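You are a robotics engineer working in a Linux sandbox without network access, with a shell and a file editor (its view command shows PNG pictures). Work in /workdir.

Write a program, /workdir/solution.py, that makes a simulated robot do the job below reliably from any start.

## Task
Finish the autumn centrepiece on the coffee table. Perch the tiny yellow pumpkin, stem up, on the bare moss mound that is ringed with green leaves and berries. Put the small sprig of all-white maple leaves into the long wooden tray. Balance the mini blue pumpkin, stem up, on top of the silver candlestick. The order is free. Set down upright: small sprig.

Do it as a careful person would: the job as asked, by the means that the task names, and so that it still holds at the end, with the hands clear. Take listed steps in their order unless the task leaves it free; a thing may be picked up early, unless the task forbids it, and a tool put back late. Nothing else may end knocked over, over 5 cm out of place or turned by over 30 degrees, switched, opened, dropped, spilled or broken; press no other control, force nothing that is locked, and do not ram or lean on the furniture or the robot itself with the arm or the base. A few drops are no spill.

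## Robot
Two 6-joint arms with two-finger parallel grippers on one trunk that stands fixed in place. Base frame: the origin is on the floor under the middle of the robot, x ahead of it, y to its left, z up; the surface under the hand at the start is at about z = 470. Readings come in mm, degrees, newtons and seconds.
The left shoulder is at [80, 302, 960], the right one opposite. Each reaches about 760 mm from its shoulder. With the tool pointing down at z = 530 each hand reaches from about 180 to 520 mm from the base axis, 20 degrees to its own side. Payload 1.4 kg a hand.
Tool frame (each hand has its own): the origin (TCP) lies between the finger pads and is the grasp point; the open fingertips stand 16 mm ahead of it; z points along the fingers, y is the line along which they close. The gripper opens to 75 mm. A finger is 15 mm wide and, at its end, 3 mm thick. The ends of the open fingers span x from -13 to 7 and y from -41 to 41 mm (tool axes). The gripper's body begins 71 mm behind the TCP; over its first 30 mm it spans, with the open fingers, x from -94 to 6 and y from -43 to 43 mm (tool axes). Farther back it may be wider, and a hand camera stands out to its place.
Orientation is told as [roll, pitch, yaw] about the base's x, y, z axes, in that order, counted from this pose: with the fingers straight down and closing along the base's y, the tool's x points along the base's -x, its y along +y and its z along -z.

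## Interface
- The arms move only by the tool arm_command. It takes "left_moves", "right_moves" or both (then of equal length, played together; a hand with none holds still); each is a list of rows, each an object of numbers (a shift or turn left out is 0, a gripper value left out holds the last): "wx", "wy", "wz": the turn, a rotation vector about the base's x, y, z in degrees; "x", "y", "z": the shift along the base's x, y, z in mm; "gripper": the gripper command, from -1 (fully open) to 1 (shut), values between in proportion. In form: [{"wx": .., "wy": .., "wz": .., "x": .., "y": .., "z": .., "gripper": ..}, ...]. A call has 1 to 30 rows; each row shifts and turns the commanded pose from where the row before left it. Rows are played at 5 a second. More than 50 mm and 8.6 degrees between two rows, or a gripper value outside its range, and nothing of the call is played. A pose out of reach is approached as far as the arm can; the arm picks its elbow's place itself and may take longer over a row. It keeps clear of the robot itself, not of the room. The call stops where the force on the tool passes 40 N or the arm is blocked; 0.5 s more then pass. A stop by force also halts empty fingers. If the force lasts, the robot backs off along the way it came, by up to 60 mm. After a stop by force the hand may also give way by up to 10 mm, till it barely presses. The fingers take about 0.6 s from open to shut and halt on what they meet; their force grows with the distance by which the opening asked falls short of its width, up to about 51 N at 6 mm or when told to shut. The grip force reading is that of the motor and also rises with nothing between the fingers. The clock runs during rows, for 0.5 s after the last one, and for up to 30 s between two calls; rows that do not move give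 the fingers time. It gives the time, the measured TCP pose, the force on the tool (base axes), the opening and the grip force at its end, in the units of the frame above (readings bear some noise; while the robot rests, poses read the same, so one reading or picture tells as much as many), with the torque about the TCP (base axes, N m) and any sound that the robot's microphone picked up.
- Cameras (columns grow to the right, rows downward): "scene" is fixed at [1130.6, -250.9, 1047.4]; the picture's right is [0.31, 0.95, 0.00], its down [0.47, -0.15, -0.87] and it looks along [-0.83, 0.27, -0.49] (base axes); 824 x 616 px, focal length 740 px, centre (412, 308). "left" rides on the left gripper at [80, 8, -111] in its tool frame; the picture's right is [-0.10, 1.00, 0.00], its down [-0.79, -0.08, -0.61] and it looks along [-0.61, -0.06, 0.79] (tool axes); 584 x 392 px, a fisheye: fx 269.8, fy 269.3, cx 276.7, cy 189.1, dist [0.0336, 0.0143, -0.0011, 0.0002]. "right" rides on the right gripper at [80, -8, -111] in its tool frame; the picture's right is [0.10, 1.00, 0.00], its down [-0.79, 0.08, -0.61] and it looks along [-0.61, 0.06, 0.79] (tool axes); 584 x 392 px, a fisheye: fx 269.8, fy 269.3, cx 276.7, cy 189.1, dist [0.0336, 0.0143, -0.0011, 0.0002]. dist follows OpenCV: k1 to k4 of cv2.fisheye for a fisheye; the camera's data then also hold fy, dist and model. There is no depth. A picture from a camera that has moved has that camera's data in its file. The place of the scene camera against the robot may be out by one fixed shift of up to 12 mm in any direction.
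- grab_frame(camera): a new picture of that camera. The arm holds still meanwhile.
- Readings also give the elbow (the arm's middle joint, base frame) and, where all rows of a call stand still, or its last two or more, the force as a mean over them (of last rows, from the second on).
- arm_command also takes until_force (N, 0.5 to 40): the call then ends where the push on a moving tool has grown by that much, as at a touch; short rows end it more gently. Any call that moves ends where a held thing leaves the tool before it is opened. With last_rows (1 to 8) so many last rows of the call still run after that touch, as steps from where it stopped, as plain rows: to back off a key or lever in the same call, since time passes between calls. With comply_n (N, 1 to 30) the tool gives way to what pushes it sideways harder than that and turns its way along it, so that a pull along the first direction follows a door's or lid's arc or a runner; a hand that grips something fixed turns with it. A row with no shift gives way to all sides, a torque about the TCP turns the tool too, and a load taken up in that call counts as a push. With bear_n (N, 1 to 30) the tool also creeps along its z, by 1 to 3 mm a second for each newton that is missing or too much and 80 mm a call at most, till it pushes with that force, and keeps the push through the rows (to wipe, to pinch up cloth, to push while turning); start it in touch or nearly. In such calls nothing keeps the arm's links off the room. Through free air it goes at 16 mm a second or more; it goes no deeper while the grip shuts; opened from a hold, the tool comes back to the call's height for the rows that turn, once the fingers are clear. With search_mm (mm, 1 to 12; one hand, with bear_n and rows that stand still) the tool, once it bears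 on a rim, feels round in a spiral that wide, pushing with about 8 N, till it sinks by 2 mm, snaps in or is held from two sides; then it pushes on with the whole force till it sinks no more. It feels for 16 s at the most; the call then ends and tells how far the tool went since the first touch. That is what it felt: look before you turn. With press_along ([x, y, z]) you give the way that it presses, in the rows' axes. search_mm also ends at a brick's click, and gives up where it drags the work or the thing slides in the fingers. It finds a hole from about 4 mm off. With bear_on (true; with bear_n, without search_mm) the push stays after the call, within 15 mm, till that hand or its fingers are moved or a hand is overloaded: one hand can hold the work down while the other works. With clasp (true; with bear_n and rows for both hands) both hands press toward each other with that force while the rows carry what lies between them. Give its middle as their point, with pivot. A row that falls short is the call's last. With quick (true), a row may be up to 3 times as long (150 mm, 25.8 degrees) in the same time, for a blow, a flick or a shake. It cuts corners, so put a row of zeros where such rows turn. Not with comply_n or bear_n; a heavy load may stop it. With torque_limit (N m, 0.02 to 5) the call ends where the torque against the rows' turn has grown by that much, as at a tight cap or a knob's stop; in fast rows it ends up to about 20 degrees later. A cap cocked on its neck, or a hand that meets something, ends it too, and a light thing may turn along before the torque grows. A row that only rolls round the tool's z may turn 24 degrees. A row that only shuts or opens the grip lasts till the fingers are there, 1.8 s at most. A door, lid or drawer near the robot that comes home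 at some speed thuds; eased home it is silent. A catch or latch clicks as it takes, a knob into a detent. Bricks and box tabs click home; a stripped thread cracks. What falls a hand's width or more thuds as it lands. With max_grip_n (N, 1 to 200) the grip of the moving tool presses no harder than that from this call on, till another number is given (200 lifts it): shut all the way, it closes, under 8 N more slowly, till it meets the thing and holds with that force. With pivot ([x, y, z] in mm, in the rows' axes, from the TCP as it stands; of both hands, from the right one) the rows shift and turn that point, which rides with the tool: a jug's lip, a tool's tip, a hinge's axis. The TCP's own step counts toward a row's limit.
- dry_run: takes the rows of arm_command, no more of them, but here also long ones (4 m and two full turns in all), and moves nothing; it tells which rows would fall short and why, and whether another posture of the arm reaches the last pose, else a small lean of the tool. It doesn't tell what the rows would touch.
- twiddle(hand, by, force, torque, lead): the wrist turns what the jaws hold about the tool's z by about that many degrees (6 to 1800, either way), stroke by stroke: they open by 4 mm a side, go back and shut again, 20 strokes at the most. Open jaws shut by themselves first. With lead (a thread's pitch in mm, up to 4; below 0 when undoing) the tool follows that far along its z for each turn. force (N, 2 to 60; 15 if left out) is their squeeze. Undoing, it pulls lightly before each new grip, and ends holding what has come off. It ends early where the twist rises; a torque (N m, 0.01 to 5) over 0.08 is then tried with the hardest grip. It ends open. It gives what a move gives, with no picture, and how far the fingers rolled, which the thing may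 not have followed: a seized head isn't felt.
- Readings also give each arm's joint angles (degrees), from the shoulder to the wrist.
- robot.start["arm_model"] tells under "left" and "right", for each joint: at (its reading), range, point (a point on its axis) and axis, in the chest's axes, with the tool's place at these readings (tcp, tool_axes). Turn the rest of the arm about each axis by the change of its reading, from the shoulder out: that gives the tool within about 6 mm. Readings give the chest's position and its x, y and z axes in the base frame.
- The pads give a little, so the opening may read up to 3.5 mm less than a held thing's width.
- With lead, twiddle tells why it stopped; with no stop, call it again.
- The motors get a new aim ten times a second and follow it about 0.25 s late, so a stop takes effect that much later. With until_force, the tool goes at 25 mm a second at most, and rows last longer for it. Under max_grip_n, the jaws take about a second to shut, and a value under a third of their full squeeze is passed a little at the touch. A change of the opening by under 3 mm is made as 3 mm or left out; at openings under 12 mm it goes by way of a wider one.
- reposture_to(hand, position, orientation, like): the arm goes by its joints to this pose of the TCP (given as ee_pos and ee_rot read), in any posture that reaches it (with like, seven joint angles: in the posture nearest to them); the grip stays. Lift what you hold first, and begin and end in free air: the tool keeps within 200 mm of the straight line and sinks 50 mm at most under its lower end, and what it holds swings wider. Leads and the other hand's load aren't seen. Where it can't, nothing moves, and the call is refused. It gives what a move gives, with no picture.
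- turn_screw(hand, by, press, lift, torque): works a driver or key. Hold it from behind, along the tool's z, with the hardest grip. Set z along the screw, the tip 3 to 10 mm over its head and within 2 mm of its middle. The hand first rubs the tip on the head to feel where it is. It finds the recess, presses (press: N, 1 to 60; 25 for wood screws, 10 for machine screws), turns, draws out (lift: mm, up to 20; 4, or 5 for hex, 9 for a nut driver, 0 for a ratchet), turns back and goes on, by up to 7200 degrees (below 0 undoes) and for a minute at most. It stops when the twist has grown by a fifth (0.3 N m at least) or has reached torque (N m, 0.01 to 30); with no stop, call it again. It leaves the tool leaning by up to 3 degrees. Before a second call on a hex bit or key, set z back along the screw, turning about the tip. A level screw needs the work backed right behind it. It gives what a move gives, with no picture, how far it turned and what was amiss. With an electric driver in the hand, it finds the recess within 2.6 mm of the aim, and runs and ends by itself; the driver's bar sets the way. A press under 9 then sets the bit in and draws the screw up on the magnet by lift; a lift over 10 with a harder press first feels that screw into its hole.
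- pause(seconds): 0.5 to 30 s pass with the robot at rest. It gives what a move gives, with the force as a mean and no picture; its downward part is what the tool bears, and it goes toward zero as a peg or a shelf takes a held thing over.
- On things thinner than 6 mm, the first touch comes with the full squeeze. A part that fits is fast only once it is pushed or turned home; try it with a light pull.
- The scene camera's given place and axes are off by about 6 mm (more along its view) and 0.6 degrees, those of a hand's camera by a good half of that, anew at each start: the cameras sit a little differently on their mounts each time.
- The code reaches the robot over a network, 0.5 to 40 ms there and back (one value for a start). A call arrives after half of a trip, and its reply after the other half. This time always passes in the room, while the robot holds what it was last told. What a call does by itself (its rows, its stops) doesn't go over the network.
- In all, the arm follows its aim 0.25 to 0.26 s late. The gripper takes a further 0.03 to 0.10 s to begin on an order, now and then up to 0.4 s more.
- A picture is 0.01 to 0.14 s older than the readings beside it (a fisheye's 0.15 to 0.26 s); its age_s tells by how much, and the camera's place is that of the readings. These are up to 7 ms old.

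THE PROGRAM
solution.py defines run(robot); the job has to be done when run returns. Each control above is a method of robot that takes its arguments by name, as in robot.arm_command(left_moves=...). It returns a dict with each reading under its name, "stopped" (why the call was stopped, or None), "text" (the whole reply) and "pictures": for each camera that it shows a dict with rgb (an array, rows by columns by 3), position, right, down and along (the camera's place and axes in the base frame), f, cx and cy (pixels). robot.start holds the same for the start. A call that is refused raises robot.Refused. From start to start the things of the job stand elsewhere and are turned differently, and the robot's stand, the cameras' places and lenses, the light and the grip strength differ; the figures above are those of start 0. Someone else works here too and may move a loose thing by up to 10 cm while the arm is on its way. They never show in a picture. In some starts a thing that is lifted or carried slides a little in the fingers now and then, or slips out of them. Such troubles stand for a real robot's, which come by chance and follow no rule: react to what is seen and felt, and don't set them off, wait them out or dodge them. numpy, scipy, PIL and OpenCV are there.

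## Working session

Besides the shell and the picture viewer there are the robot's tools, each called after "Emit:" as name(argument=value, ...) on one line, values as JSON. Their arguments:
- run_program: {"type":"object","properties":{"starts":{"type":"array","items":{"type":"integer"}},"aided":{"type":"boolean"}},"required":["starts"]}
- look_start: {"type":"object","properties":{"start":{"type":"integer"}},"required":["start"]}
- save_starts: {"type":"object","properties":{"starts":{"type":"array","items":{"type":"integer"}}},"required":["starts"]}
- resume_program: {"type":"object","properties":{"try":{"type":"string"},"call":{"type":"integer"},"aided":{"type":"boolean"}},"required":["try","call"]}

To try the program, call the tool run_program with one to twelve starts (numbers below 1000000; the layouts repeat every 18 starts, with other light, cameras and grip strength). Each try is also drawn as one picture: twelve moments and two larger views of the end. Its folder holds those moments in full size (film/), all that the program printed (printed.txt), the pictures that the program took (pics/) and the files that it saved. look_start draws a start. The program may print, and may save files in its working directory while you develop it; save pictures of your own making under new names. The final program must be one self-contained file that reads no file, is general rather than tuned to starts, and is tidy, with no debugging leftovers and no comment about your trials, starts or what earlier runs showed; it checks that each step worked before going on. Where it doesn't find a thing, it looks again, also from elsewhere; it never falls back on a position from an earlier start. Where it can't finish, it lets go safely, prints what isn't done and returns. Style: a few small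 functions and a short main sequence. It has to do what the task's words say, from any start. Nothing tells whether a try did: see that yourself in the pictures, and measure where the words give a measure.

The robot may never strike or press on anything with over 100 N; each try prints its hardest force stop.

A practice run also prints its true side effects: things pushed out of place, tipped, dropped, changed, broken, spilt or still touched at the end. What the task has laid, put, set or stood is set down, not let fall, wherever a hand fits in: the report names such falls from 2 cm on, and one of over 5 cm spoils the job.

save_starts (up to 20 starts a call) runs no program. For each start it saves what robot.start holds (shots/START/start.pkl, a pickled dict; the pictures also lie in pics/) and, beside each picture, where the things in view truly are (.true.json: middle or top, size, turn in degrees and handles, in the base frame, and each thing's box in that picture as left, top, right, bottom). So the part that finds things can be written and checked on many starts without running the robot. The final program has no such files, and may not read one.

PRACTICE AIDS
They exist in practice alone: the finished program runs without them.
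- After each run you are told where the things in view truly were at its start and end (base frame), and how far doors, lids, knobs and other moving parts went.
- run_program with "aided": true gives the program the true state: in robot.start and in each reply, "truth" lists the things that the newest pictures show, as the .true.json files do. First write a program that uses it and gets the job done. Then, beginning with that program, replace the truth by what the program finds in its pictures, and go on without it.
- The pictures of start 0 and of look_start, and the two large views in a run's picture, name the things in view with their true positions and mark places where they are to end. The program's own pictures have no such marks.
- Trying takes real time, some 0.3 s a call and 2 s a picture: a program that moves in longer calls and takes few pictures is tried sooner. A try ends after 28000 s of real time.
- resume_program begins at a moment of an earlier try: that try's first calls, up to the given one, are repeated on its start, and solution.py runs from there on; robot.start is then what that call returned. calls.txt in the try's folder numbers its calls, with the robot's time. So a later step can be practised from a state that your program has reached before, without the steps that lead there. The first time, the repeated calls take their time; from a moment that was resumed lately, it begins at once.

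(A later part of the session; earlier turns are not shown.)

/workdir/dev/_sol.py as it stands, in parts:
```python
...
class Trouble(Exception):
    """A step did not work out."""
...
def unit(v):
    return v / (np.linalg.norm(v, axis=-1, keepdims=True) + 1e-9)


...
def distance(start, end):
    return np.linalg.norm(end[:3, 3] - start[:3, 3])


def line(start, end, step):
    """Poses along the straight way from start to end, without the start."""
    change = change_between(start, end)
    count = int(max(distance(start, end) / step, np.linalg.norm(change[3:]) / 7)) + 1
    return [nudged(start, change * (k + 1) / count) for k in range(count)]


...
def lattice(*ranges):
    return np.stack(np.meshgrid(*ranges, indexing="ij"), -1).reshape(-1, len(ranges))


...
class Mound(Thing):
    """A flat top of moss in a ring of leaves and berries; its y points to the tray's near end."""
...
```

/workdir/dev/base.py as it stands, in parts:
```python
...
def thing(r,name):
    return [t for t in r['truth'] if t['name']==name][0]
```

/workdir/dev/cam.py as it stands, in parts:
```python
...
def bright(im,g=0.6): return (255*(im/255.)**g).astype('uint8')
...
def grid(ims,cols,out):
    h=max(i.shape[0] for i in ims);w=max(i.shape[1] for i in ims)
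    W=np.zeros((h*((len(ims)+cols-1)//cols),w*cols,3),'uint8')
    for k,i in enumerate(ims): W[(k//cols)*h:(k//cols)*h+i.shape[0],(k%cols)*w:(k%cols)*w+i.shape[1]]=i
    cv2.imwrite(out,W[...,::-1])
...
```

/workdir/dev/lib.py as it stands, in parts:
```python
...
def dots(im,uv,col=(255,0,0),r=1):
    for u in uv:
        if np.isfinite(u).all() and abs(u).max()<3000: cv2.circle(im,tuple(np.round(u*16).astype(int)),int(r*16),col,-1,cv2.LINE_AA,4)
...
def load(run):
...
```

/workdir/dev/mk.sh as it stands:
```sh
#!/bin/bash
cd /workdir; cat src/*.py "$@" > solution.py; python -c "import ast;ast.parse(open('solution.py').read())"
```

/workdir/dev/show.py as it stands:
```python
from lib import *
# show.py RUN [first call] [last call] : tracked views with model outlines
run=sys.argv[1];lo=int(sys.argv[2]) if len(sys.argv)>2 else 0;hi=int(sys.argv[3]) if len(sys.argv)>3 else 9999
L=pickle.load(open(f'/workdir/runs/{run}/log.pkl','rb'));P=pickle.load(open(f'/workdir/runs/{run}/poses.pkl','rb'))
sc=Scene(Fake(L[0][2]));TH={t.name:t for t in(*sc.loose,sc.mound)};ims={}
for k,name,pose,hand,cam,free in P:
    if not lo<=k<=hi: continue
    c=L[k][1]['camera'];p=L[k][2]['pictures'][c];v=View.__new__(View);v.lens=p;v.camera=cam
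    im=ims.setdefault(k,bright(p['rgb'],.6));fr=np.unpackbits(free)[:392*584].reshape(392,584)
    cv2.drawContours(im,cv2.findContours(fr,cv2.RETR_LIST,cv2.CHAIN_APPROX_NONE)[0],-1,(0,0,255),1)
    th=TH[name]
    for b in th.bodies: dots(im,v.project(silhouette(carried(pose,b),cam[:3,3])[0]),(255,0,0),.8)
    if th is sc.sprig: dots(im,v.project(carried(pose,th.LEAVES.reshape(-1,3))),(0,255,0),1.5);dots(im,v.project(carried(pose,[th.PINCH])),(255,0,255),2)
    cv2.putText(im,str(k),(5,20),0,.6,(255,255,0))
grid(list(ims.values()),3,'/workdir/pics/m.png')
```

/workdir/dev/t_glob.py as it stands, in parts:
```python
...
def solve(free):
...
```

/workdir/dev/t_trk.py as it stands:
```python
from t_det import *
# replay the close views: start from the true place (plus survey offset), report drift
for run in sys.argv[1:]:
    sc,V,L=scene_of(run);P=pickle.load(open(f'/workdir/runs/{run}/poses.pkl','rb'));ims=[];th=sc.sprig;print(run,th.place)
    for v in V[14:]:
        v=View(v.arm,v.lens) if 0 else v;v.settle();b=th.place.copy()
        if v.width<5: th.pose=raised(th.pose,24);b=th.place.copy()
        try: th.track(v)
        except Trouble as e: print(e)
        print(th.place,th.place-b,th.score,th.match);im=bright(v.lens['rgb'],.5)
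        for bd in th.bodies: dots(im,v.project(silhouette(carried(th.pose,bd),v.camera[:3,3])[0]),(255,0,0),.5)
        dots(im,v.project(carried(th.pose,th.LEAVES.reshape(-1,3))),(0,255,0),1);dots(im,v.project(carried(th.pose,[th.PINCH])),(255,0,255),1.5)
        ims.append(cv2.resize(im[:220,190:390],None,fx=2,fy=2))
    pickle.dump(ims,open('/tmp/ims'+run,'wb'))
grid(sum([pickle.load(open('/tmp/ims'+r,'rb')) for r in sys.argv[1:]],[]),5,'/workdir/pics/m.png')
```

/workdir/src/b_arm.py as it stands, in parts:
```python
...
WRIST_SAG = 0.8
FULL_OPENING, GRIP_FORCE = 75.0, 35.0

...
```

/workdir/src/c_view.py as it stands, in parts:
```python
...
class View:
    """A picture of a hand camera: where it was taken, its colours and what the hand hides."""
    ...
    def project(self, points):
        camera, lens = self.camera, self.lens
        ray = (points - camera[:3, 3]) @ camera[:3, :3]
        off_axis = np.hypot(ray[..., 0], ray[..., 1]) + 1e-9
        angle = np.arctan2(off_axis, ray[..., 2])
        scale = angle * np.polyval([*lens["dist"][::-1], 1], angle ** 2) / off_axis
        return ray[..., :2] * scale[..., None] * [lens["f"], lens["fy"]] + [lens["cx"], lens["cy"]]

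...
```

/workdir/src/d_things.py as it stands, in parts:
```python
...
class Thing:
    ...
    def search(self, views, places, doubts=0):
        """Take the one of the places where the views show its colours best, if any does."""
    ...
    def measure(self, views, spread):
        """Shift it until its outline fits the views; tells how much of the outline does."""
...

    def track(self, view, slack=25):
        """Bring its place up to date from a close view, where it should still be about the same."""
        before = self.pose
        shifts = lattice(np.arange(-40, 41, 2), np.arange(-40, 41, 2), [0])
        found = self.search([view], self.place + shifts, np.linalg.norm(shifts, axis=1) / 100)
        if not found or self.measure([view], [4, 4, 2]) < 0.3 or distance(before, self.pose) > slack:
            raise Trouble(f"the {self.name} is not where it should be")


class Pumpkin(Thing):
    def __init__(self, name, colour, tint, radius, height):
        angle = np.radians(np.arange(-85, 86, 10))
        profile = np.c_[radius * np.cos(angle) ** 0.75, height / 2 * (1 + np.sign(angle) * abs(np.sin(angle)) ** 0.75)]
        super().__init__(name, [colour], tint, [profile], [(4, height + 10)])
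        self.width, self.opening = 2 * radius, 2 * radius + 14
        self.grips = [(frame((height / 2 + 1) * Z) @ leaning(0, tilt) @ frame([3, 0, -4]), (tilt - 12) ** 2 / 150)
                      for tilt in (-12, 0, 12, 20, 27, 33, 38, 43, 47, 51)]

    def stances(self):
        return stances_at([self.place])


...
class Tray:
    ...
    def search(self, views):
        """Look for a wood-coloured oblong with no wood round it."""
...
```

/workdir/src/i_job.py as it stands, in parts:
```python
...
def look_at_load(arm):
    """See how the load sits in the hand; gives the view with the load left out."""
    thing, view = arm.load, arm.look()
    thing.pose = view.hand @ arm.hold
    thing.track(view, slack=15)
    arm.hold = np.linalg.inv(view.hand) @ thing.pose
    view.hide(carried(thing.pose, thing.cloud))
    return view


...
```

View /workdir/pics/m.png

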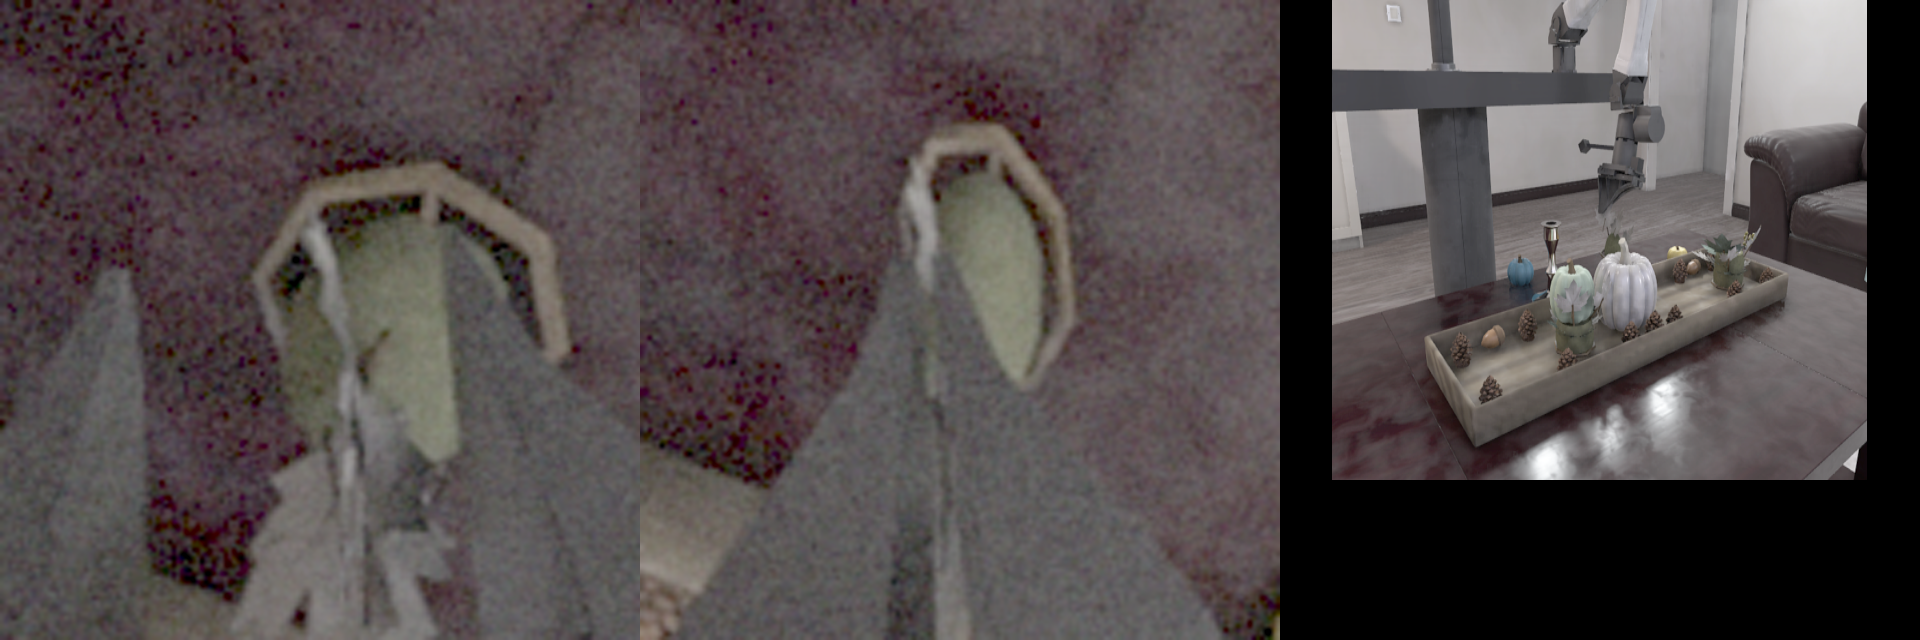

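```bash
cd /workdir && python - <<'E'
p='src/d_things.py';s=open(p).read()
a=s.index('    def track(self');b=s.index('class Pumpkin')
s=s[:a]+'''    def track(self, view, slack=25):
        """Bring its place up to date from a close view, where it should still be about the same."""
        before = self.pose
        shifts = lattice(np.arange(-40, 41, 2), np.arange(-40, 41, 2), [0])
        if self.search([view], self.place + shifts, np.linalg.norm(shifts, axis=1) / 100):
            fits = []
            for self.pose in (self.pose, before):
                fits.append((self.measure([view], [4, 4, 2]), self.pose))
            self.match, self.pose = max(fits, key=lambda entry: entry[0])
            if self.match > 0.3 and distance(before, self.pose) < slack:
                return
        raise Trouble(f"the {self.name} is not where it should be")


'''+s[b:]
open(p,'w').write(s)
p='src/b_arm.py';s=open(p).read()
s=s.replace("75.0, 35.0","75.0, 18.0");open(p,'w').write(s)
p='src/i_job.py';s=open(p).read()
s=s.replace("    thing.track(view, slack=15)\n","    if thing.width: thing.track(view, slack=15)\n");open(p,'w').write(s)
E
cd dev; python t_trk.py 009_start3 009_start0; cd ..; dev/mk.sh dev/tap.py
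```

```text
009_start3 [343.4 251.6 468.9]
[342.1 249.4 471.6] [-1.2 -2.2  2.7] 0.42331282294016337 0.825
[340.4 250.7 473.4] [-1.7  1.3  1.8] 0.4424307303353663 0.7605633802816901
[339.7 250.6 474.1] [-0.7 -0.1  0.7] 0.5065770726216082 0.6825396825396826
[337.2 247.  497.7] [-2.5 -3.5 -0.3] 0.640013967262171 0.6363636363636364
009_start0 [274.  199.7 470.1]
[275.3 202.3 470. ] [ 1.3  2.6 -0.1] 0.4989140718669575 0.925
```

Emit:
run_program(starts=[0,3], aided=true)

```text
start 0: the program ran to its end; ended at 226 s after 158 calls; force stops 0; side effects: none; picture: runs/010_start0/film.png
truly, at the start (base frame, mm): tiny yellow pumpkin middle [322.0, 397.0, 494.0], turned 176.0 degrees; moss mound with leaves and berries middle [463.0, 269.0, 538.0], turned -90.0 degrees; white leaf pick middle [293.0, 188.0, 530.0], turned 100.0 degrees; mini pumpkin middle [299.0, 9.0, 500.0], turned -13.0 degrees; candlestick middle [291.0, -251.0, 540.0], turned -171.0 degrees; pearl pumpkin middle [453.0, -25.0, 548.0], turned -90.0 degrees; small mint pumpkin middle [463.0, -148.0, 567.0], turned -90.0 degrees; pine cone middle [395.0, 298.0, 502.0], turned 160.0 degrees; pine cone middle [386.0, 14.0, 499.0], turned -90.0 degrees; pine cone middle [385.0, -59.0, 497.0], turned -40.0 degrees; pine cone middle [396.0, -100.0, 502.0], turned 10.0 degrees; pine cone middle [399.0, 55.0, 502.0], turned -40.0 degrees; large acorn middle [384.0, 239.0, 491.0], turned 53.0 degrees; pine cone middle [540.0, 302.0, 502.0], turned 50.0 degrees; pine cone middle [396.0, 185.0, 502.0], turned -90.0 degrees; centrepiece tray middle [465.0, -15.0, 492.0], turned -90.0 degrees
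truly, at the end (base frame, mm): tiny yellow pumpkin middle [463.0, 259.0, 568.0], turned -144.0 degrees; moss mound with leaves and berries middle [468.0, 269.0, 538.0], turned -97.0 degrees; white leaf pick middle [453.0, 128.0, 538.0], turned 51.0 degrees; mini pumpkin middle [287.0, -249.0, 640.0], turned 7.0 degrees; candlestick middle [291.0, -251.0, 540.0], turned -171.0 degrees; pine cone middle [395.0, 298.0, 502.0], turned 160.0 degrees; pine cone middle [404.0, -320.0, 502.0], turned 110.0 degrees; large acorn middle [384.0, 239.0, 491.0], turned 53.0 degrees; large acorn middle [388.0, -262.0, 491.0], turned 127.0 degrees; pine cone middle [540.0, 302.0, 502.0], turned 50.0 degrees; pine cone middle [532.0, -324.0, 502.0], turned -50.0 degrees; pine cone middle [396.0, 185.0, 502.0], turned -90.0 degrees; pine cone middle [399.0, -200.0, 502.0], turned 60.0 degrees
white sprig right 8 True 6 5 6.5
yellow pumpkin left 2 True 11 0 10.6
blue pumpkin right 2 True 2 0 1.9

start 3: the program ran to its end; ended at 206 s after 148 calls; force stops 0; side effects: none; picture: runs/010_start3/film.png
truly, at the start (base frame, mm): tiny yellow pumpkin middle [429.0, 395.0, 494.0], turned -115.0 degrees; moss mound with leaves and berries middle [579.0, 401.0, 538.0], turned -90.0 degrees; white leaf pick middle [341.0, 257.0, 530.0], turned 8.0 degrees; mini pumpkin middle [285.0, 33.0, 500.0], turned -50.0 degrees; candlestick middle [399.0, 51.0, 540.0], turned -74.0 degrees; small mint pumpkin middle [579.0, -16.0, 567.0], turned -90.0 degrees; pine cone middle [512.0, 31.0, 502.0], turned 10.0 degrees; pine cone middle [501.0, 73.0, 497.0], turned -40.0 degrees; pine cone middle [515.0, -68.0, 502.0], turned 60.0 degrees; large acorn middle [504.0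, -130.0, 491.0], turned 127.0 degrees; pine cone middle [502.0, 146.0, 499.0], turned -90.0 degrees; pearl pumpkin middle [569.0, 106.0, 548.0], turned -90.0 degrees
truly, at the end (base frame, mm): tiny yellow pumpkin middle [580.0, 392.0, 568.0], turned -137.0 degrees; moss mound with leaves and berries middle [579.0, 400.0, 538.0], turned -90.0 degrees; white leaf pick middle [530.0, 253.0, 538.0], turned -4.0 degrees; centre tray top [581.0, 117.0, 478.0], turned -90.0 degrees; mini pumpkin middle [401.0, 49.0, 640.0], turned -30.0 degrees; candlestick middle [399.0, 51.0, 540.0], turned -74.0 degrees; pine cone middle [511.0, 430.0, 502.0], turned 160.0 degrees; large acorn middle [500.0, 371.0, 491.0], turned 53.0 degrees; pine cone middle [512.0, 317.0, 502.0], turned -90.0 degrees
white sprig left 2 True 4 2 3.9
yellow pumpkin left 3 True 13 0 12.8
blue pumpkin left 2 True 0 0 0.3
```

```bash
cd /workdir && cat runs/010_start0/notes.txt | tail -n +8; cat runs/010_start3/notes.txt | tail -n +8; cd dev; python show.py 010_start0 70
```

```text
40 > pick_up white sprig right
47   track white sprig [274.6 201.4 470.1] moved [1.7 1.9 0.9] sc 0.50 m 0.85 err [-17.8   7.4   0.1] tilt 0 w 45.2
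50   track white sprig [273.8 203.  469.3] moved [-0.8  1.6 -0.8] sc 0.42 m 0.88 err [-18.6   9.   -0.7] tilt 0 w 45.2
52   track white sprig [274.  203.2 469.8] moved [0.2 0.2 0.6] sc 0.39 m 0.82 err [-18.4   9.2  -0.2] tilt 0 w 45.2
56 > set_down right
69 > touch_down right
70   sank [ 0.6  1.1 -5.2 -0.  -0.1 -0. ] foot [437.7 141.  476. ] [-2.5, -2.5, 5.5] [ 52.2  81.7  73.3 -35.9  -4.9 -18.4]
74   track white sprig [441.4 143.6 475.8] moved [ 3.7  2.6 -0.1] sc 0.63 m 0.60 err [-15.7  11.3  -2.2] tilt 0 w 44.1
74 > pick_up yellow pumpkin left
82   track yellow pumpkin [296.1 403.7 460. ] moved [-7.6 -0.4 -8.4] sc 0.57 m 0.80 err [-25.9   6.7 -10. ] tilt 0 w 66.5
84   track yellow pumpkin [296.9 404.3 454.6] moved [ 0.8  0.6 -5.3] sc 0.61 m 0.95 err [-25.1   7.3 -15.4] tilt 0 w 66.5
87   track yellow pumpkin [296.9 403.9 454.1] moved [-0.  -0.4 -0.5] sc 0.59 m 0.95 err [-25.1   6.9 -15.9] tilt 0 w 66.5
91   track yellow pumpkin [286.5 399.2 475.1] moved [-1.7 -0.9  0. ] sc 0.53 m 1.00 err [-27.5   5.2 -13.9] tilt 1 w 49.4
91 > set_down left
95   track yellow pumpkin [447.  270.6 582.3] moved [0.3 0.3 0. ] sc 0.65 m 0.96 err [-15.    1.6  -5.7] tilt 3 w 49.4
95   track moss mound [451.4 265.1 477.3] moved [ 0.1 -4.6 -1.5] sc 0.87 m 0.74 err [-17.6   4.1  -0.7] tilt 0 w 49.4
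103   track yellow pumpkin [451.8 265.3 561.9] moved [ 0.   0.1 -0.1] sc 0.63 m 1.00 err [-15.2   3.3  -6.1] tilt 3 w 49.4
103   track moss mound [449.4 261.4 478.9] moved [-2.  -3.7  1.6] sc 0.81 m 0.76 err [-19.6   0.4   0.9] tilt 0 w 49.4
108   track yellow pumpkin [448.8 261.5 549.5] moved [ 0.2  0.2 -0.4] sc 0.60 m 1.00 err [-16.2   2.5  -7.5] tilt 3 w 49.4
108   track moss mound [448.4 259.1 479.1] moved [-1.  -2.3  0.2] sc 0.78 m 0.81 err [-20.6  -1.9   1.1] tilt 0 w 49.4
110 > touch_down left
111   sank [-1.4 -0.2 -8.2  0.1  0.2 -0.1] foot [447.  259.9 534.5] [-2.1, 1.1, 4.1] [ -5.1  73.2  79.5  10.6  11.5 -74.8]
115   track yellow pumpkin [447.9 261.9 536.7] moved [0.9 2.  2.2] sc 0.65 m 1.00 err [-15.1   2.9  -7.3] tilt 0 w 64.6
115 > pick_up blue pumpkin right
123   track blue pumpkin [282.7  18.3 469.5] moved [1.1 4.  1. ] sc 0.58 m 0.85 err [-16.3   9.3  -0.5] tilt 0 w 71.8
125   track blue pumpkin [282.1  18.9 469.5] moved [-0.6  0.5  0. ] sc 0.59 m 0.85 err [-16.9   9.9  -0.5] tilt 0 w 71.8
127   track blue pumpkin [282.6  17.8 469.3] moved [ 0.5 -1.  -0.2] sc 0.56 m 0.85 err [-16.4   8.8  -0.7] tilt 0 w 71.8
135   track blue pumpkin [285.1  19.1 493.6] moved [3.  1.6 1. ] sc 0.60 m 0.80 err [-14.9   9.1   0.6] tilt 0 w 56.2
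135 > set_down right
139   track blue pumpkin [ 273.5 -244.7  654.6] moved [-0.2 -0.5  0.4] sc 0.61 m 0.92 err [-13.5   7.3  -1.4] tilt 0 w 56.2
139   track candlestick [ 276.4 -242.3  466.5] moved [ 0.3  1.1 -1.9] sc 0.62 m 0.94 err [-14.6   8.7  -3.5] tilt 0 w 56.2
143   track blue pumpkin [ 276.5 -242.1  631.3] moved [ 0.  -0.2  0.2] sc 0.58 m 0.83 err [-14.5   8.9  -1.7] tilt 1 w 56.2
143   track candlestick [ 275.8 -240.2  464.9] moved [-0.6  2.1 -1.6] sc 0.53 m 0.85 err [-15.2  10.8  -5.1] tilt 0 w 56.2
147   track blue pumpkin [ 276.  -239.9  616.2] moved [ 0.2  0.6 -0.4] sc 0.59 m 0.96 err [-15.    8.1  -1.8] tilt 1 w 56.2
147   track candlestick [ 274.1 -241.1  465.3] moved [-1.7 -0.8  0.4] sc 0.55 m 0.79 err [-16.9   9.9  -4.7] tilt 0 w 56.2
148 > touch_down right
149   sank [-1.7 -0.8 -2.3 -0.1  0.1 -0.2] foot [ 272.4 -241.1  608.3] [-1.9, 0.4, 6.8] [ 15.7  49.3 132.5 -24.1   8.6 -43.6]
153   track blue pumpkin [ 272.3 -241.8  608.1] moved [-0.1 -0.7 -0.2] sc 0.59 m 0.97 err [-14.7   7.2  -1.9] tilt 0 w 72.2
40 > pick_up white sprig left
44   track white sprig [340.  250.7 472.8] moved [-2.3 -2.3  3.5] sc 0.44 m 0.80 err [-7.  -6.6  2.8] tilt 0 w 44.0
47   track white sprig [339.3 251.1 475. ] moved [-0.7  0.4  2.2] sc 0.44 m 0.69 err [-7.7 -6.2  5. ] tilt 0 w 44.0
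49   track white sprig [339.  251.3 476.3] moved [-0.2  0.1  1.3] sc 0.49 m 0.86 err [-8.  -6.1  6.3] tilt 0 w 44.0
53 > set_down left
73 > touch_down left
74   sank [ 0.6 -0.4 -1.  -0.   0.3  0. ] foot [536.2 247.2 480.3] [-5.6, 0.1, 4.7] [  0.4  86.5  44.   35.1 -16.6  -1.6]
78   track white sprig [533.  244.6 478.5] moved [-3.2 -2.6 -1.8] sc 0.43 m 0.64 err [-2.9 -7.5  0.5] tilt 0 w 44.0
78 > pick_up yellow pumpkin left
84   track yellow pumpkin [426.1 387.9 472.1] moved [ 0.8 -0.1  3. ] sc 0.64 m 1.00 err [-2.9 -7.1  2.1] tilt 0 w 65.2
86   track yellow pumpkin [426.5 386.5 473. ] moved [ 0.4 -1.4  0.9] sc 0.65 m 0.95 err [-2.5 -8.5  3. ] tilt 0 w 65.2
88   track yellow pumpkin [427.  386.5 472.2] moved [ 0.5  0.  -0.9] sc 0.64 m 0.97 err [-2.  -8.5  2.2] tilt 0 w 65.2
92   track yellow pumpkin [418.5 385.1 488.1] moved [ 1.   0.9 -1.6] sc 0.61 m 0.92 err [-1.5 -8.9  2.1] tilt 1 w 48.8
92 > set_down left
96   track yellow pumpkin [580.4 385.3 587. ] moved [-0.6  0.4  4.3] sc 0.66 m 1.00 err [  1.4 -10.7   2. ] tilt 3 w 48.4
96   track moss mound [585.2 385.5 480.4] moved [ 3.  -0.3  0.7] sc 0.86 m 0.64 err [ 0.2 -7.5  2.4] tilt 0 w 48.4
100   track yellow pumpkin [584.  386.1 564.7] moved [-1.4  0.4  1. ] sc 0.59 m 1.00 err [ 1.  -9.9  2.7] tilt 2 w 48.4
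100   track moss mound [583.8 385.5 482.1] moved [-1.4  0.   1.7] sc 0.81 m 0.70 err [-1.2 -7.5  4.1] tilt 0 w 48.4
102   track yellow pumpkin [583.2 385.2 555.8] moved [-0.6  0.1  0.4] sc 0.58 m 1.00 err [ 0.2 -9.8  2.8] tilt 2 w 48.4
102   track moss mound [580.6 385.1 485.8] moved [-3.2 -0.4  3.7] sc 0.78 m 0.70 err [-4.4 -7.9  7.8] tilt 0 w 48.4
105 > touch_down left
106   sank [ 1.7  0.5 -3.6 -0.  -0.2 -0. ] foot [582.1 385.2 545.2] [-6.7, -1.2, 5.4] [ 9.8 90.4 35.7 21.4 -6.4 18.5]
110   track yellow pumpkin [581.5 384.4 545. ] moved [-0.6 -0.8 -0.1] sc 0.66 m 0.90 err [ 1.5 -7.6  1. ] tilt 0 w 64.4
110 > pick_up blue pumpkin left
116   track blue pumpkin [279.1  31.1 471. ] moved [2.2 0.8 1.9] sc 0.58 m 0.88 err [-5.9 -1.9  1. ] tilt 0 w 72.4
118   track blue pumpkin [279.6  32.  472.8] moved [0.5 0.9 1.7] sc 0.57 m 0.80 err [-5.4 -1.   2.8] tilt 0 w 72.4
120   track blue pumpkin [278.3  31.8 473.1] moved [-1.3 -0.2  0.3] sc 0.59 m 0.85 err [-6.7 -1.2  3.1] tilt 0 w 72.4
124   track blue pumpkin [274.8  37.4 492.3] moved [0.2 1.  0.7] sc 0.62 m 0.89 err [-6.2 -0.6  5.3] tilt 1 w 57.6
124 > set_down left
128   track blue pumpkin [390.2  45.9 655.6] moved [-0.7  0.1  0.3] sc 0.61 m 0.73 err [-6.8 -2.1  0.6] tilt 0 w 57.6
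128   track candlestick [394.7  46.6 467.1] moved [ 2.1  0.7 -2. ] sc 0.58 m 0.91 err [-4.3 -4.4 -2.9] tilt 0 w 57.6
131   track blue pumpkin [395.   45.5 632.5] moved [ 0.1 -0.1 -0.1] sc 0.60 m 0.65 err [-6.  -2.5  1.5] tilt 0 w 57.6
131   track candlestick [394.9  46.2 466.7] moved [ 0.2 -0.4 -0.4] sc 0.46 m 0.94 err [-4.1 -4.8 -3.3] tilt 0 w 57.6
136   track blue pumpkin [395.1  45.5 618.3] moved [ 0.2 -0.2 -0.6] sc 0.58 m 0.77 err [-6.9 -3.5  1.3] tilt 0 w 57.6
136   track candlestick [393.8  44.8 466.6] moved [-1.  -1.4 -0.1] sc 0.51 m 0.80 err [-5.2 -6.2 -3.4] tilt 0 w 57.6
138 > touch_down left
139   sank [ 0.  -0.  -0.4  0.   0.   0. ] foot [393.6  45.5 610.2] [-4.6, 4.3, 5.8] [-37.3  63.2  78.6  12.7  -0.8   2.8]
143   track blue pumpkin [394.1  44.8 610.5] moved [ 0.5 -0.7  0.3] sc 0.58 m 0.85 err [-6.9 -4.2  0.5] tilt 0 w 72.4
```

View /workdir/pics/m.png

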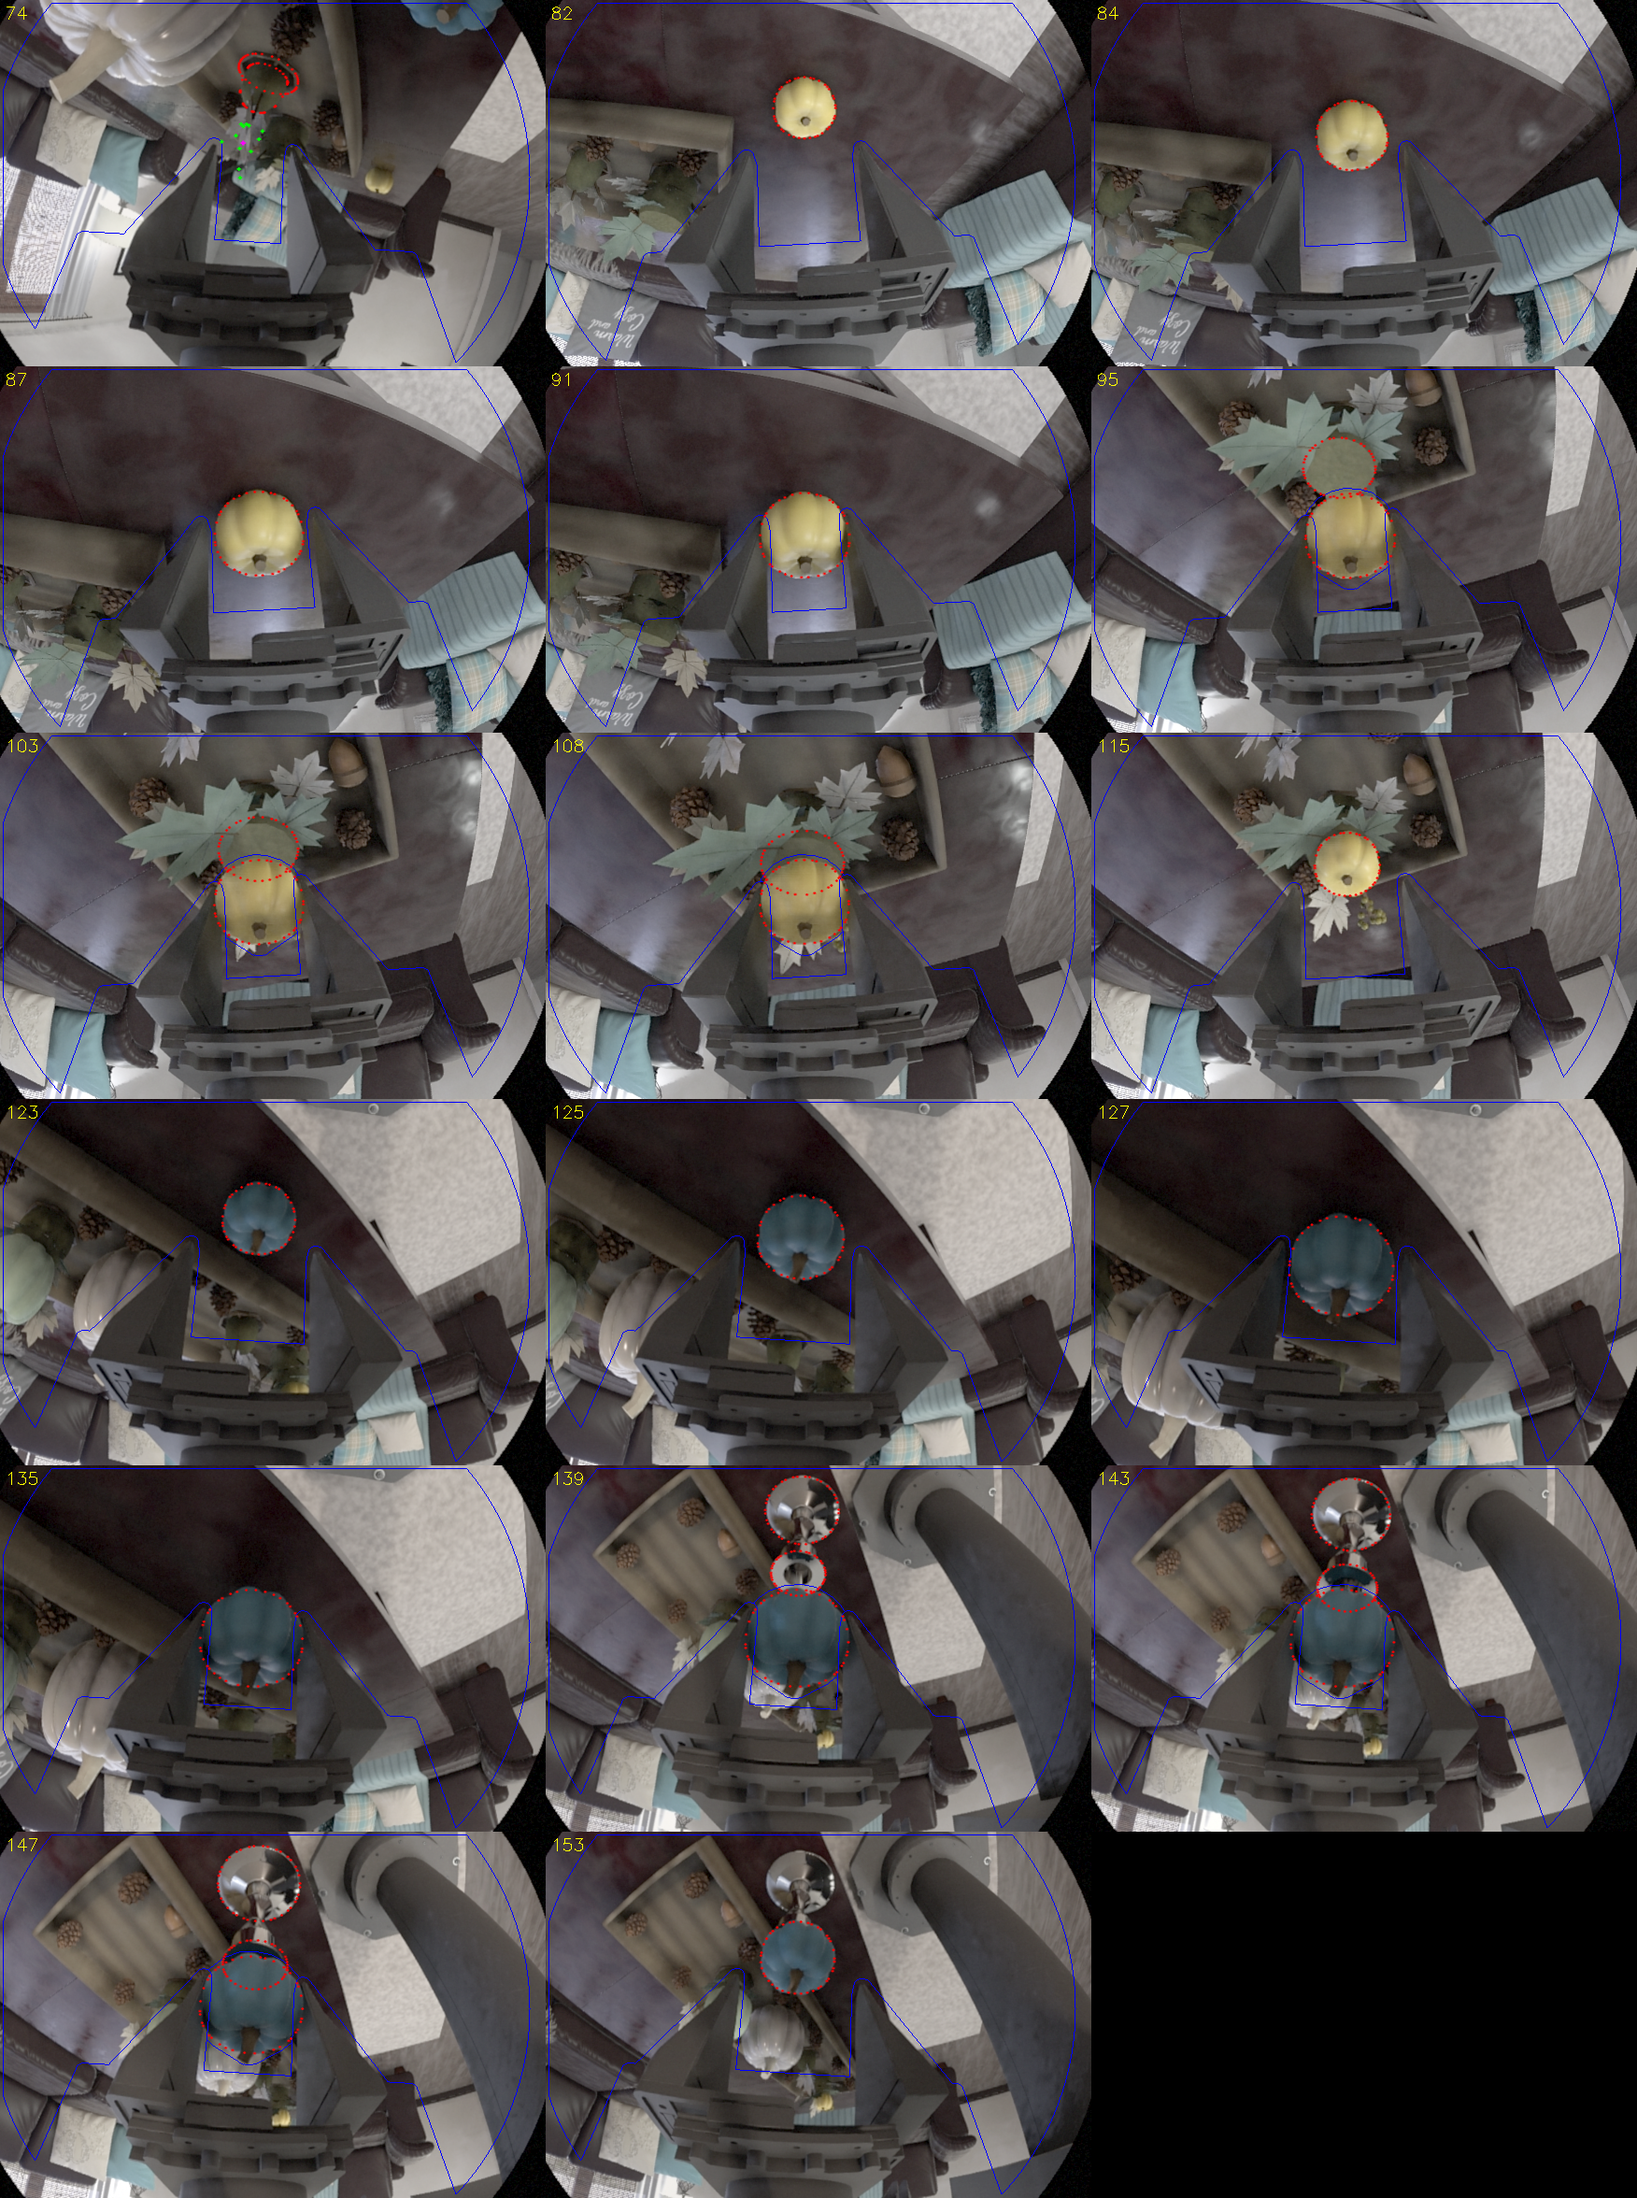

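```bash
cd /workdir/dev && cat > t_truth.py <<'E'
import pickle,sys
L=pickle.load(open(f'/workdir/runs/{sys.argv[1]}/log.pkl','rb'));last={}
for k,(n,kw,r) in enumerate(L):
    for t in r.get('truth',[]):
        if 'centre' not in t or any(w in t['name'] for w in('cone','acorn')): continue
        v=(t['centre'],t['yaw'],t['tilt'])
        if t['name'] in last and last[t['name']]!=v and (len(sys.argv)<3 or sys.argv[2] in t['name']):
            h=[a for a in('left','right') if a+'_moves' in kw]
            print(k,t['name'][:12],v,*([r[h[0]+'_ee_pos'],r[h[0]+'_width']] if h else []),r.get('stopped') or '')
        last[t['name']]=v
E
python t_truth.py 010_start0 mound; python t_truth.py 010_start0 yellow;python t_truth.py 010_start0 pick; python t_truth.py 010_start3 mound
```

```text
112 moss mound w ([465.0, 266.0, 540.0], -91.0, 3) [467.9, 249.3, 572.9] 57.4 
113 moss mound w ([466.0, 264.0, 541.0], -92.0, 5) [469.3, 248.9, 573.0] 64.6 
114 moss mound w ([468.0, 269.0, 538.0], -97.0, 0) [454.7, 235.6, 629.3] 64.6 
90 tiny yellow  ([314.0, 394.0, 514.0], 176.0, 1) [305.5, 400.8, 517.3] 49.4 
92 tiny yellow  ([306.0, 391.0, 629.0], 176.0, 1) [300.6, 398.0, 633.7] 49.4 
93 tiny yellow  ([469.0, 269.0, 636.0], -134.0, 3) [470.6, 261.4, 640.6] 49.4 
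94 tiny yellow  ([462.0, 269.0, 613.0], -134.0, 3) [463.9, 261.3, 617.6] 49.4 
96 tiny yellow  ([469.0, 265.0, 596.0], -134.0, 3) [470.8, 257.1, 599.9] 49.4 
97 tiny yellow  ([469.0, 263.0, 594.0], -134.0, 3) [470.7, 254.2, 598.5] 49.4 
99 tiny yellow  ([465.0, 263.0, 592.0], -134.0, 3) [467.3, 254.6, 596.7] 49.4 
101 tiny yellow  ([466.0, 262.0, 593.0], -134.0, 3) [467.8, 254.8, 597.9] 49.4 
102 tiny yellow  ([467.0, 262.0, 594.0], -134.0, 3) [469.1, 255.8, 598.7] 49.4 
104 tiny yellow  ([468.0, 262.0, 587.0], -134.0, 3) [469.6, 253.5, 591.5] 49.4 
105 tiny yellow  ([471.0, 258.0, 585.0], -134.0, 3) [472.3, 249.7, 589.3] 49.4 
106 tiny yellow  ([467.0, 259.0, 584.0], -134.0, 3) [468.6, 250.2, 588.2] 49.4 
107 tiny yellow  ([465.0, 259.0, 583.0], -134.0, 3) [466.6, 251.3, 587.2] 49.4 
109 tiny yellow  ([461.0, 259.0, 576.0], -134.0, 3) [462.5, 250.2, 580.1] 49.4 
110 tiny yellow  ([465.0, 259.0, 577.0], -134.0, 3) [466.7, 249.6, 580.9] 49.4 
111 tiny yellow  ([464.0, 258.0, 569.0], -134.0, 3) [465.7, 249.4, 572.8] 49.4 
112 tiny yellow  ([465.0, 255.0, 569.0], -135.0, 3) [467.9, 249.3, 572.9] 57.4 
113 tiny yellow  ([467.0, 251.0, 570.0], -136.0, 5) [469.3, 248.9, 573.0] 64.6 
114 tiny yellow  ([463.0, 259.0, 568.0], -144.0, 0) [454.7, 235.6, 629.3] 64.6 
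54 white leaf p ([294.0, 189.0, 531.0], 98.0, 1) [296.8, 171.1, 578.0] 2.3 
55 white leaf p ([290.0, 184.0, 544.0], 98.0, 1) [294.0, 165.8, 591.9] 1.9 
57 white leaf p ([292.0, 186.0, 633.0], 98.0, 1) [295.5, 166.7, 680.6] 1.9 
58 white leaf p ([443.0, 129.0, 647.0], 51.0, 1) [417.4, 111.4, 697.2] 1.9 
59 white leaf p ([448.0, 123.0, 583.0], 50.0, 1) [421.7, 107.4, 632.5] 1.9 
61 white leaf p ([451.0, 125.0, 564.0], 50.0, 1) [424.2, 110.0, 614.0] 1.9 
62 white leaf p ([452.0, 127.0, 566.0], 50.0, 2) [425.0, 111.5, 615.3] 1.9 
63 white leaf p ([450.0, 125.0, 565.0], 50.0, 2) [422.8, 109.6, 613.9] 1.9 
65 white leaf p ([449.0, 124.0, 552.0], 50.0, 2) [421.6, 109.2, 600.9] 1.9 
67 white leaf p ([449.0, 123.0, 544.0], 50.0, 1) [421.3, 108.5, 593.2] 1.9 
68 white leaf p ([452.0, 126.0, 545.0], 50.0, 2) [424.0, 111.4, 593.9] 1.9 
69 white leaf p ([451.0, 125.0, 544.0], 50.0, 2) [423.4, 110.7, 593.4] 1.9 
70 white leaf p ([452.0, 127.0, 539.0], 50.0, 2) [424.0, 111.9, 588.3] 1.9 
71 white leaf p ([452.0, 128.0, 538.0], 51.0, 1) [423.9, 112.1, 588.3] 9.9 
72 white leaf p ([453.0, 128.0, 538.0], 51.0, 0) [423.7, 112.2, 588.3] 44.1 
108 moss mound w ([579.0, 397.0, 540.0], -90.0, 3) [577.5, 394.1, 565.1] 64.4 
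109 moss mound w ([579.0, 400.0, 538.0], -90.0, 0) [545.3, 392.8, 613.3] 64.4 
```

```bash
cd /workdir/dev && cat > t_mound2.py <<'E'
from lib import *
ims=[];cams=[]
for run,ks in(('010_start0',(95,115)),('010_start3',(96,110))):
    L=pickle.load(open(f'/workdir/runs/{run}/log.pkl','rb'));P=pickle.load(open(f'/workdir/runs/{run}/poses.pkl','rb'));M=Mound()
    mp=[p[2] for p in P if p[1]=='moss mound'][0];print(mp)
    for k in ks[:1]:
        cam=[p[4] for p in P if p[0]==k][0];v=View.__new__(View);v.lens=L[k][2]['pictures']['left'];v.camera=np.linalg.inv(mp)@cam
        c=np.array([0,0,66.]);C=v.camera[:3,3];f=unit(c-C);r=unit(np.cross(f,Z));d=np.cross(f,r);g=(np.arange(800)-400)/4
        uv=v.project(c+g[None,:,None]*r+g[:,None,None]*d).astype('float32');im=cv2.remap(bright(v.lens['rgb'],.55),uv[...,0],uv[...,1],cv2.INTER_CUBIC)
        def pr(P):
            P=P-C;k=np.linalg.norm(c-C)/(P@f);return np.c_[(P@r)*k,(P@d)*k]*4+400
        dots(im,pr(M.cloud[60:]),(255,0,0),2);cams.append(C)
        for t in range(0,800,100): cv2.line(im,(t,0),(t,10),(0,255,0));cv2.line(im,(0,t),(10,t),(0,255,0))
        ims.append(im)
grid(ims,2,'/workdir/pics/m.png');print(cams);pickle.dump(cams,open('/tmp/cams.pkl','wb'))
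E
python t_mound2.py
```

```text
[[  1.    0.    0.  451.4]
 [ -0.    1.    0.  265.1]
 [  0.    0.    1.  477.3]
 [  0.    0.    0.    1. ]]
[[  1.    0.    0.  585.2]
 [ -0.    1.    0.  385.5]
 [  0.    0.    1.  480.4]
 [  0.    0.    0.    1. ]]
[array([-46.6, -94.6, 221.1]), array([-119.1,   21.6,  206.8])]
```

View /workdir/pics/m.png

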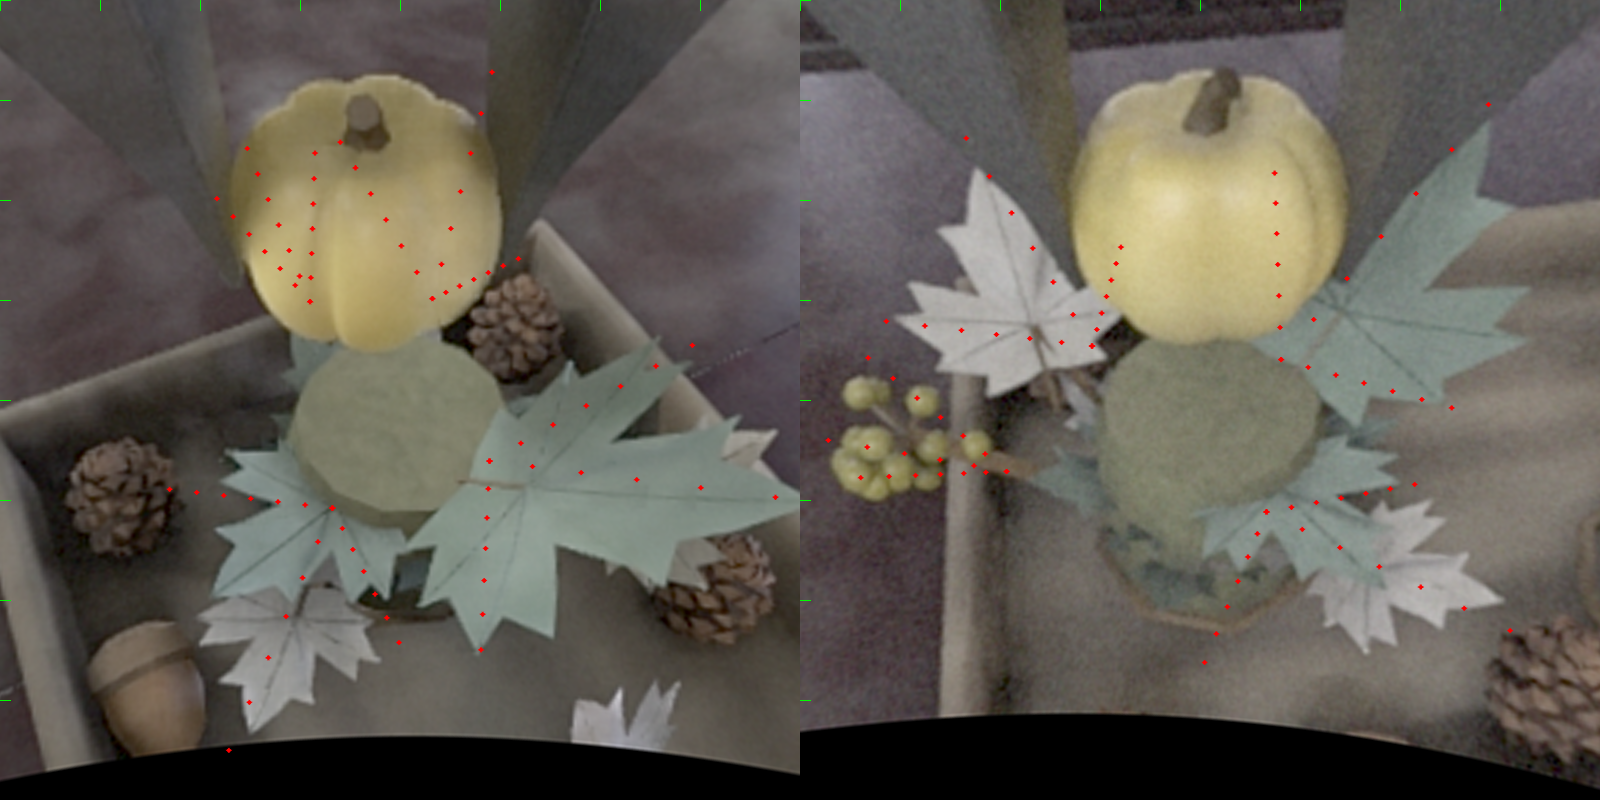

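```bash
cd /workdir/dev && python - <<'E'
from lib import *
cams=pickle.load(open('/tmp/cams.pkl','rb'));c=np.array([0,0,66.])
def ray(k,u,w):
    C=cams[k];f=unit(c-C);r=unit(np.cross(f,Z));d=np.cross(f,r);return C,unit(c+(u-400)/4*r+(w-400)/4*d-C)
def tri(a,b):
    A=np.zeros((3,3));B=np.zeros(3);R=[]
    for k,o in enumerate((a,(b[0]-800,b[1]))):
        C,e=ray(k,*o);M=np.eye(3)-np.outer(e,e);A+=M;B+=M@C;R.append((M,C))
    x=np.linalg.solve(A,B);print(x,round(np.linalg.norm(M@(x-C)),1));return x
j=tri((525,488),(1340,315));t=tri((812,505),(1490,125));n=tri((478,652),(1525,340));n2=tri((405,548),(1360,420));tri((555,637),(1528,290));tri((420,607),(1440,403));tri((725,562),(1515,207))
N=unit(np.cross(t-j,n-j));print('normal',N)
for o in((660,340),(570,365),(690,375),(620,365),(737,418),(500,412),(470,480),(460,482)):
    C,e=ray(0,*o);print(o,C+e*((j-C)@N)/(e@N))
print('low');tri((215,595),(1385,583-0));tri((330,510),(1275,505));tri((215,595),(1205,555));tri((390,597),(1385,583));tri((252,730),(1367,652));tri((400,425),(1212,420))
E
```

```text
[ 11.3 -38.7  77.3] 0.8
[ 33.4 -76.6 114.8] 0.9
[-18.9 -68.2  93.3] 0.1
[-16.3 -36.4  68.9] 0.8
[ -7.6 -72.7  97.4] 0.2
[-21.1 -52.2  77.7] 0.5
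[ 18.5 -77.7 104.1] 3.7
normal [ 0.2 -0.6 -0.8]
(660, 340) [ 63.8 -17.6  74.5]
(570, 365) [47.2 -6.8 60.9]
(690, 375) [ 54.8 -34.8  86.2]
(620, 365) [ 52.  -18.2  71.7]
(737, 418) [ 46.9 -52.7  98.8]
(500, 412) [24.6 -9.4 56.8]
(470, 480) [  4.6 -27.5  66.2]
(460, 482) [  2.7 -26.3  64.7]
low
[-57.  -28.2  67.9] 0.4
[-25.9 -13.9  53.5] 0.2
[-47.9  -6.7  50.9] 17.0
[-29.1 -38.1  30.5] 10.8
[-57.8 -39.4  17.1] 7.5
[-1.4 -2.8 59.2] 0.1
```

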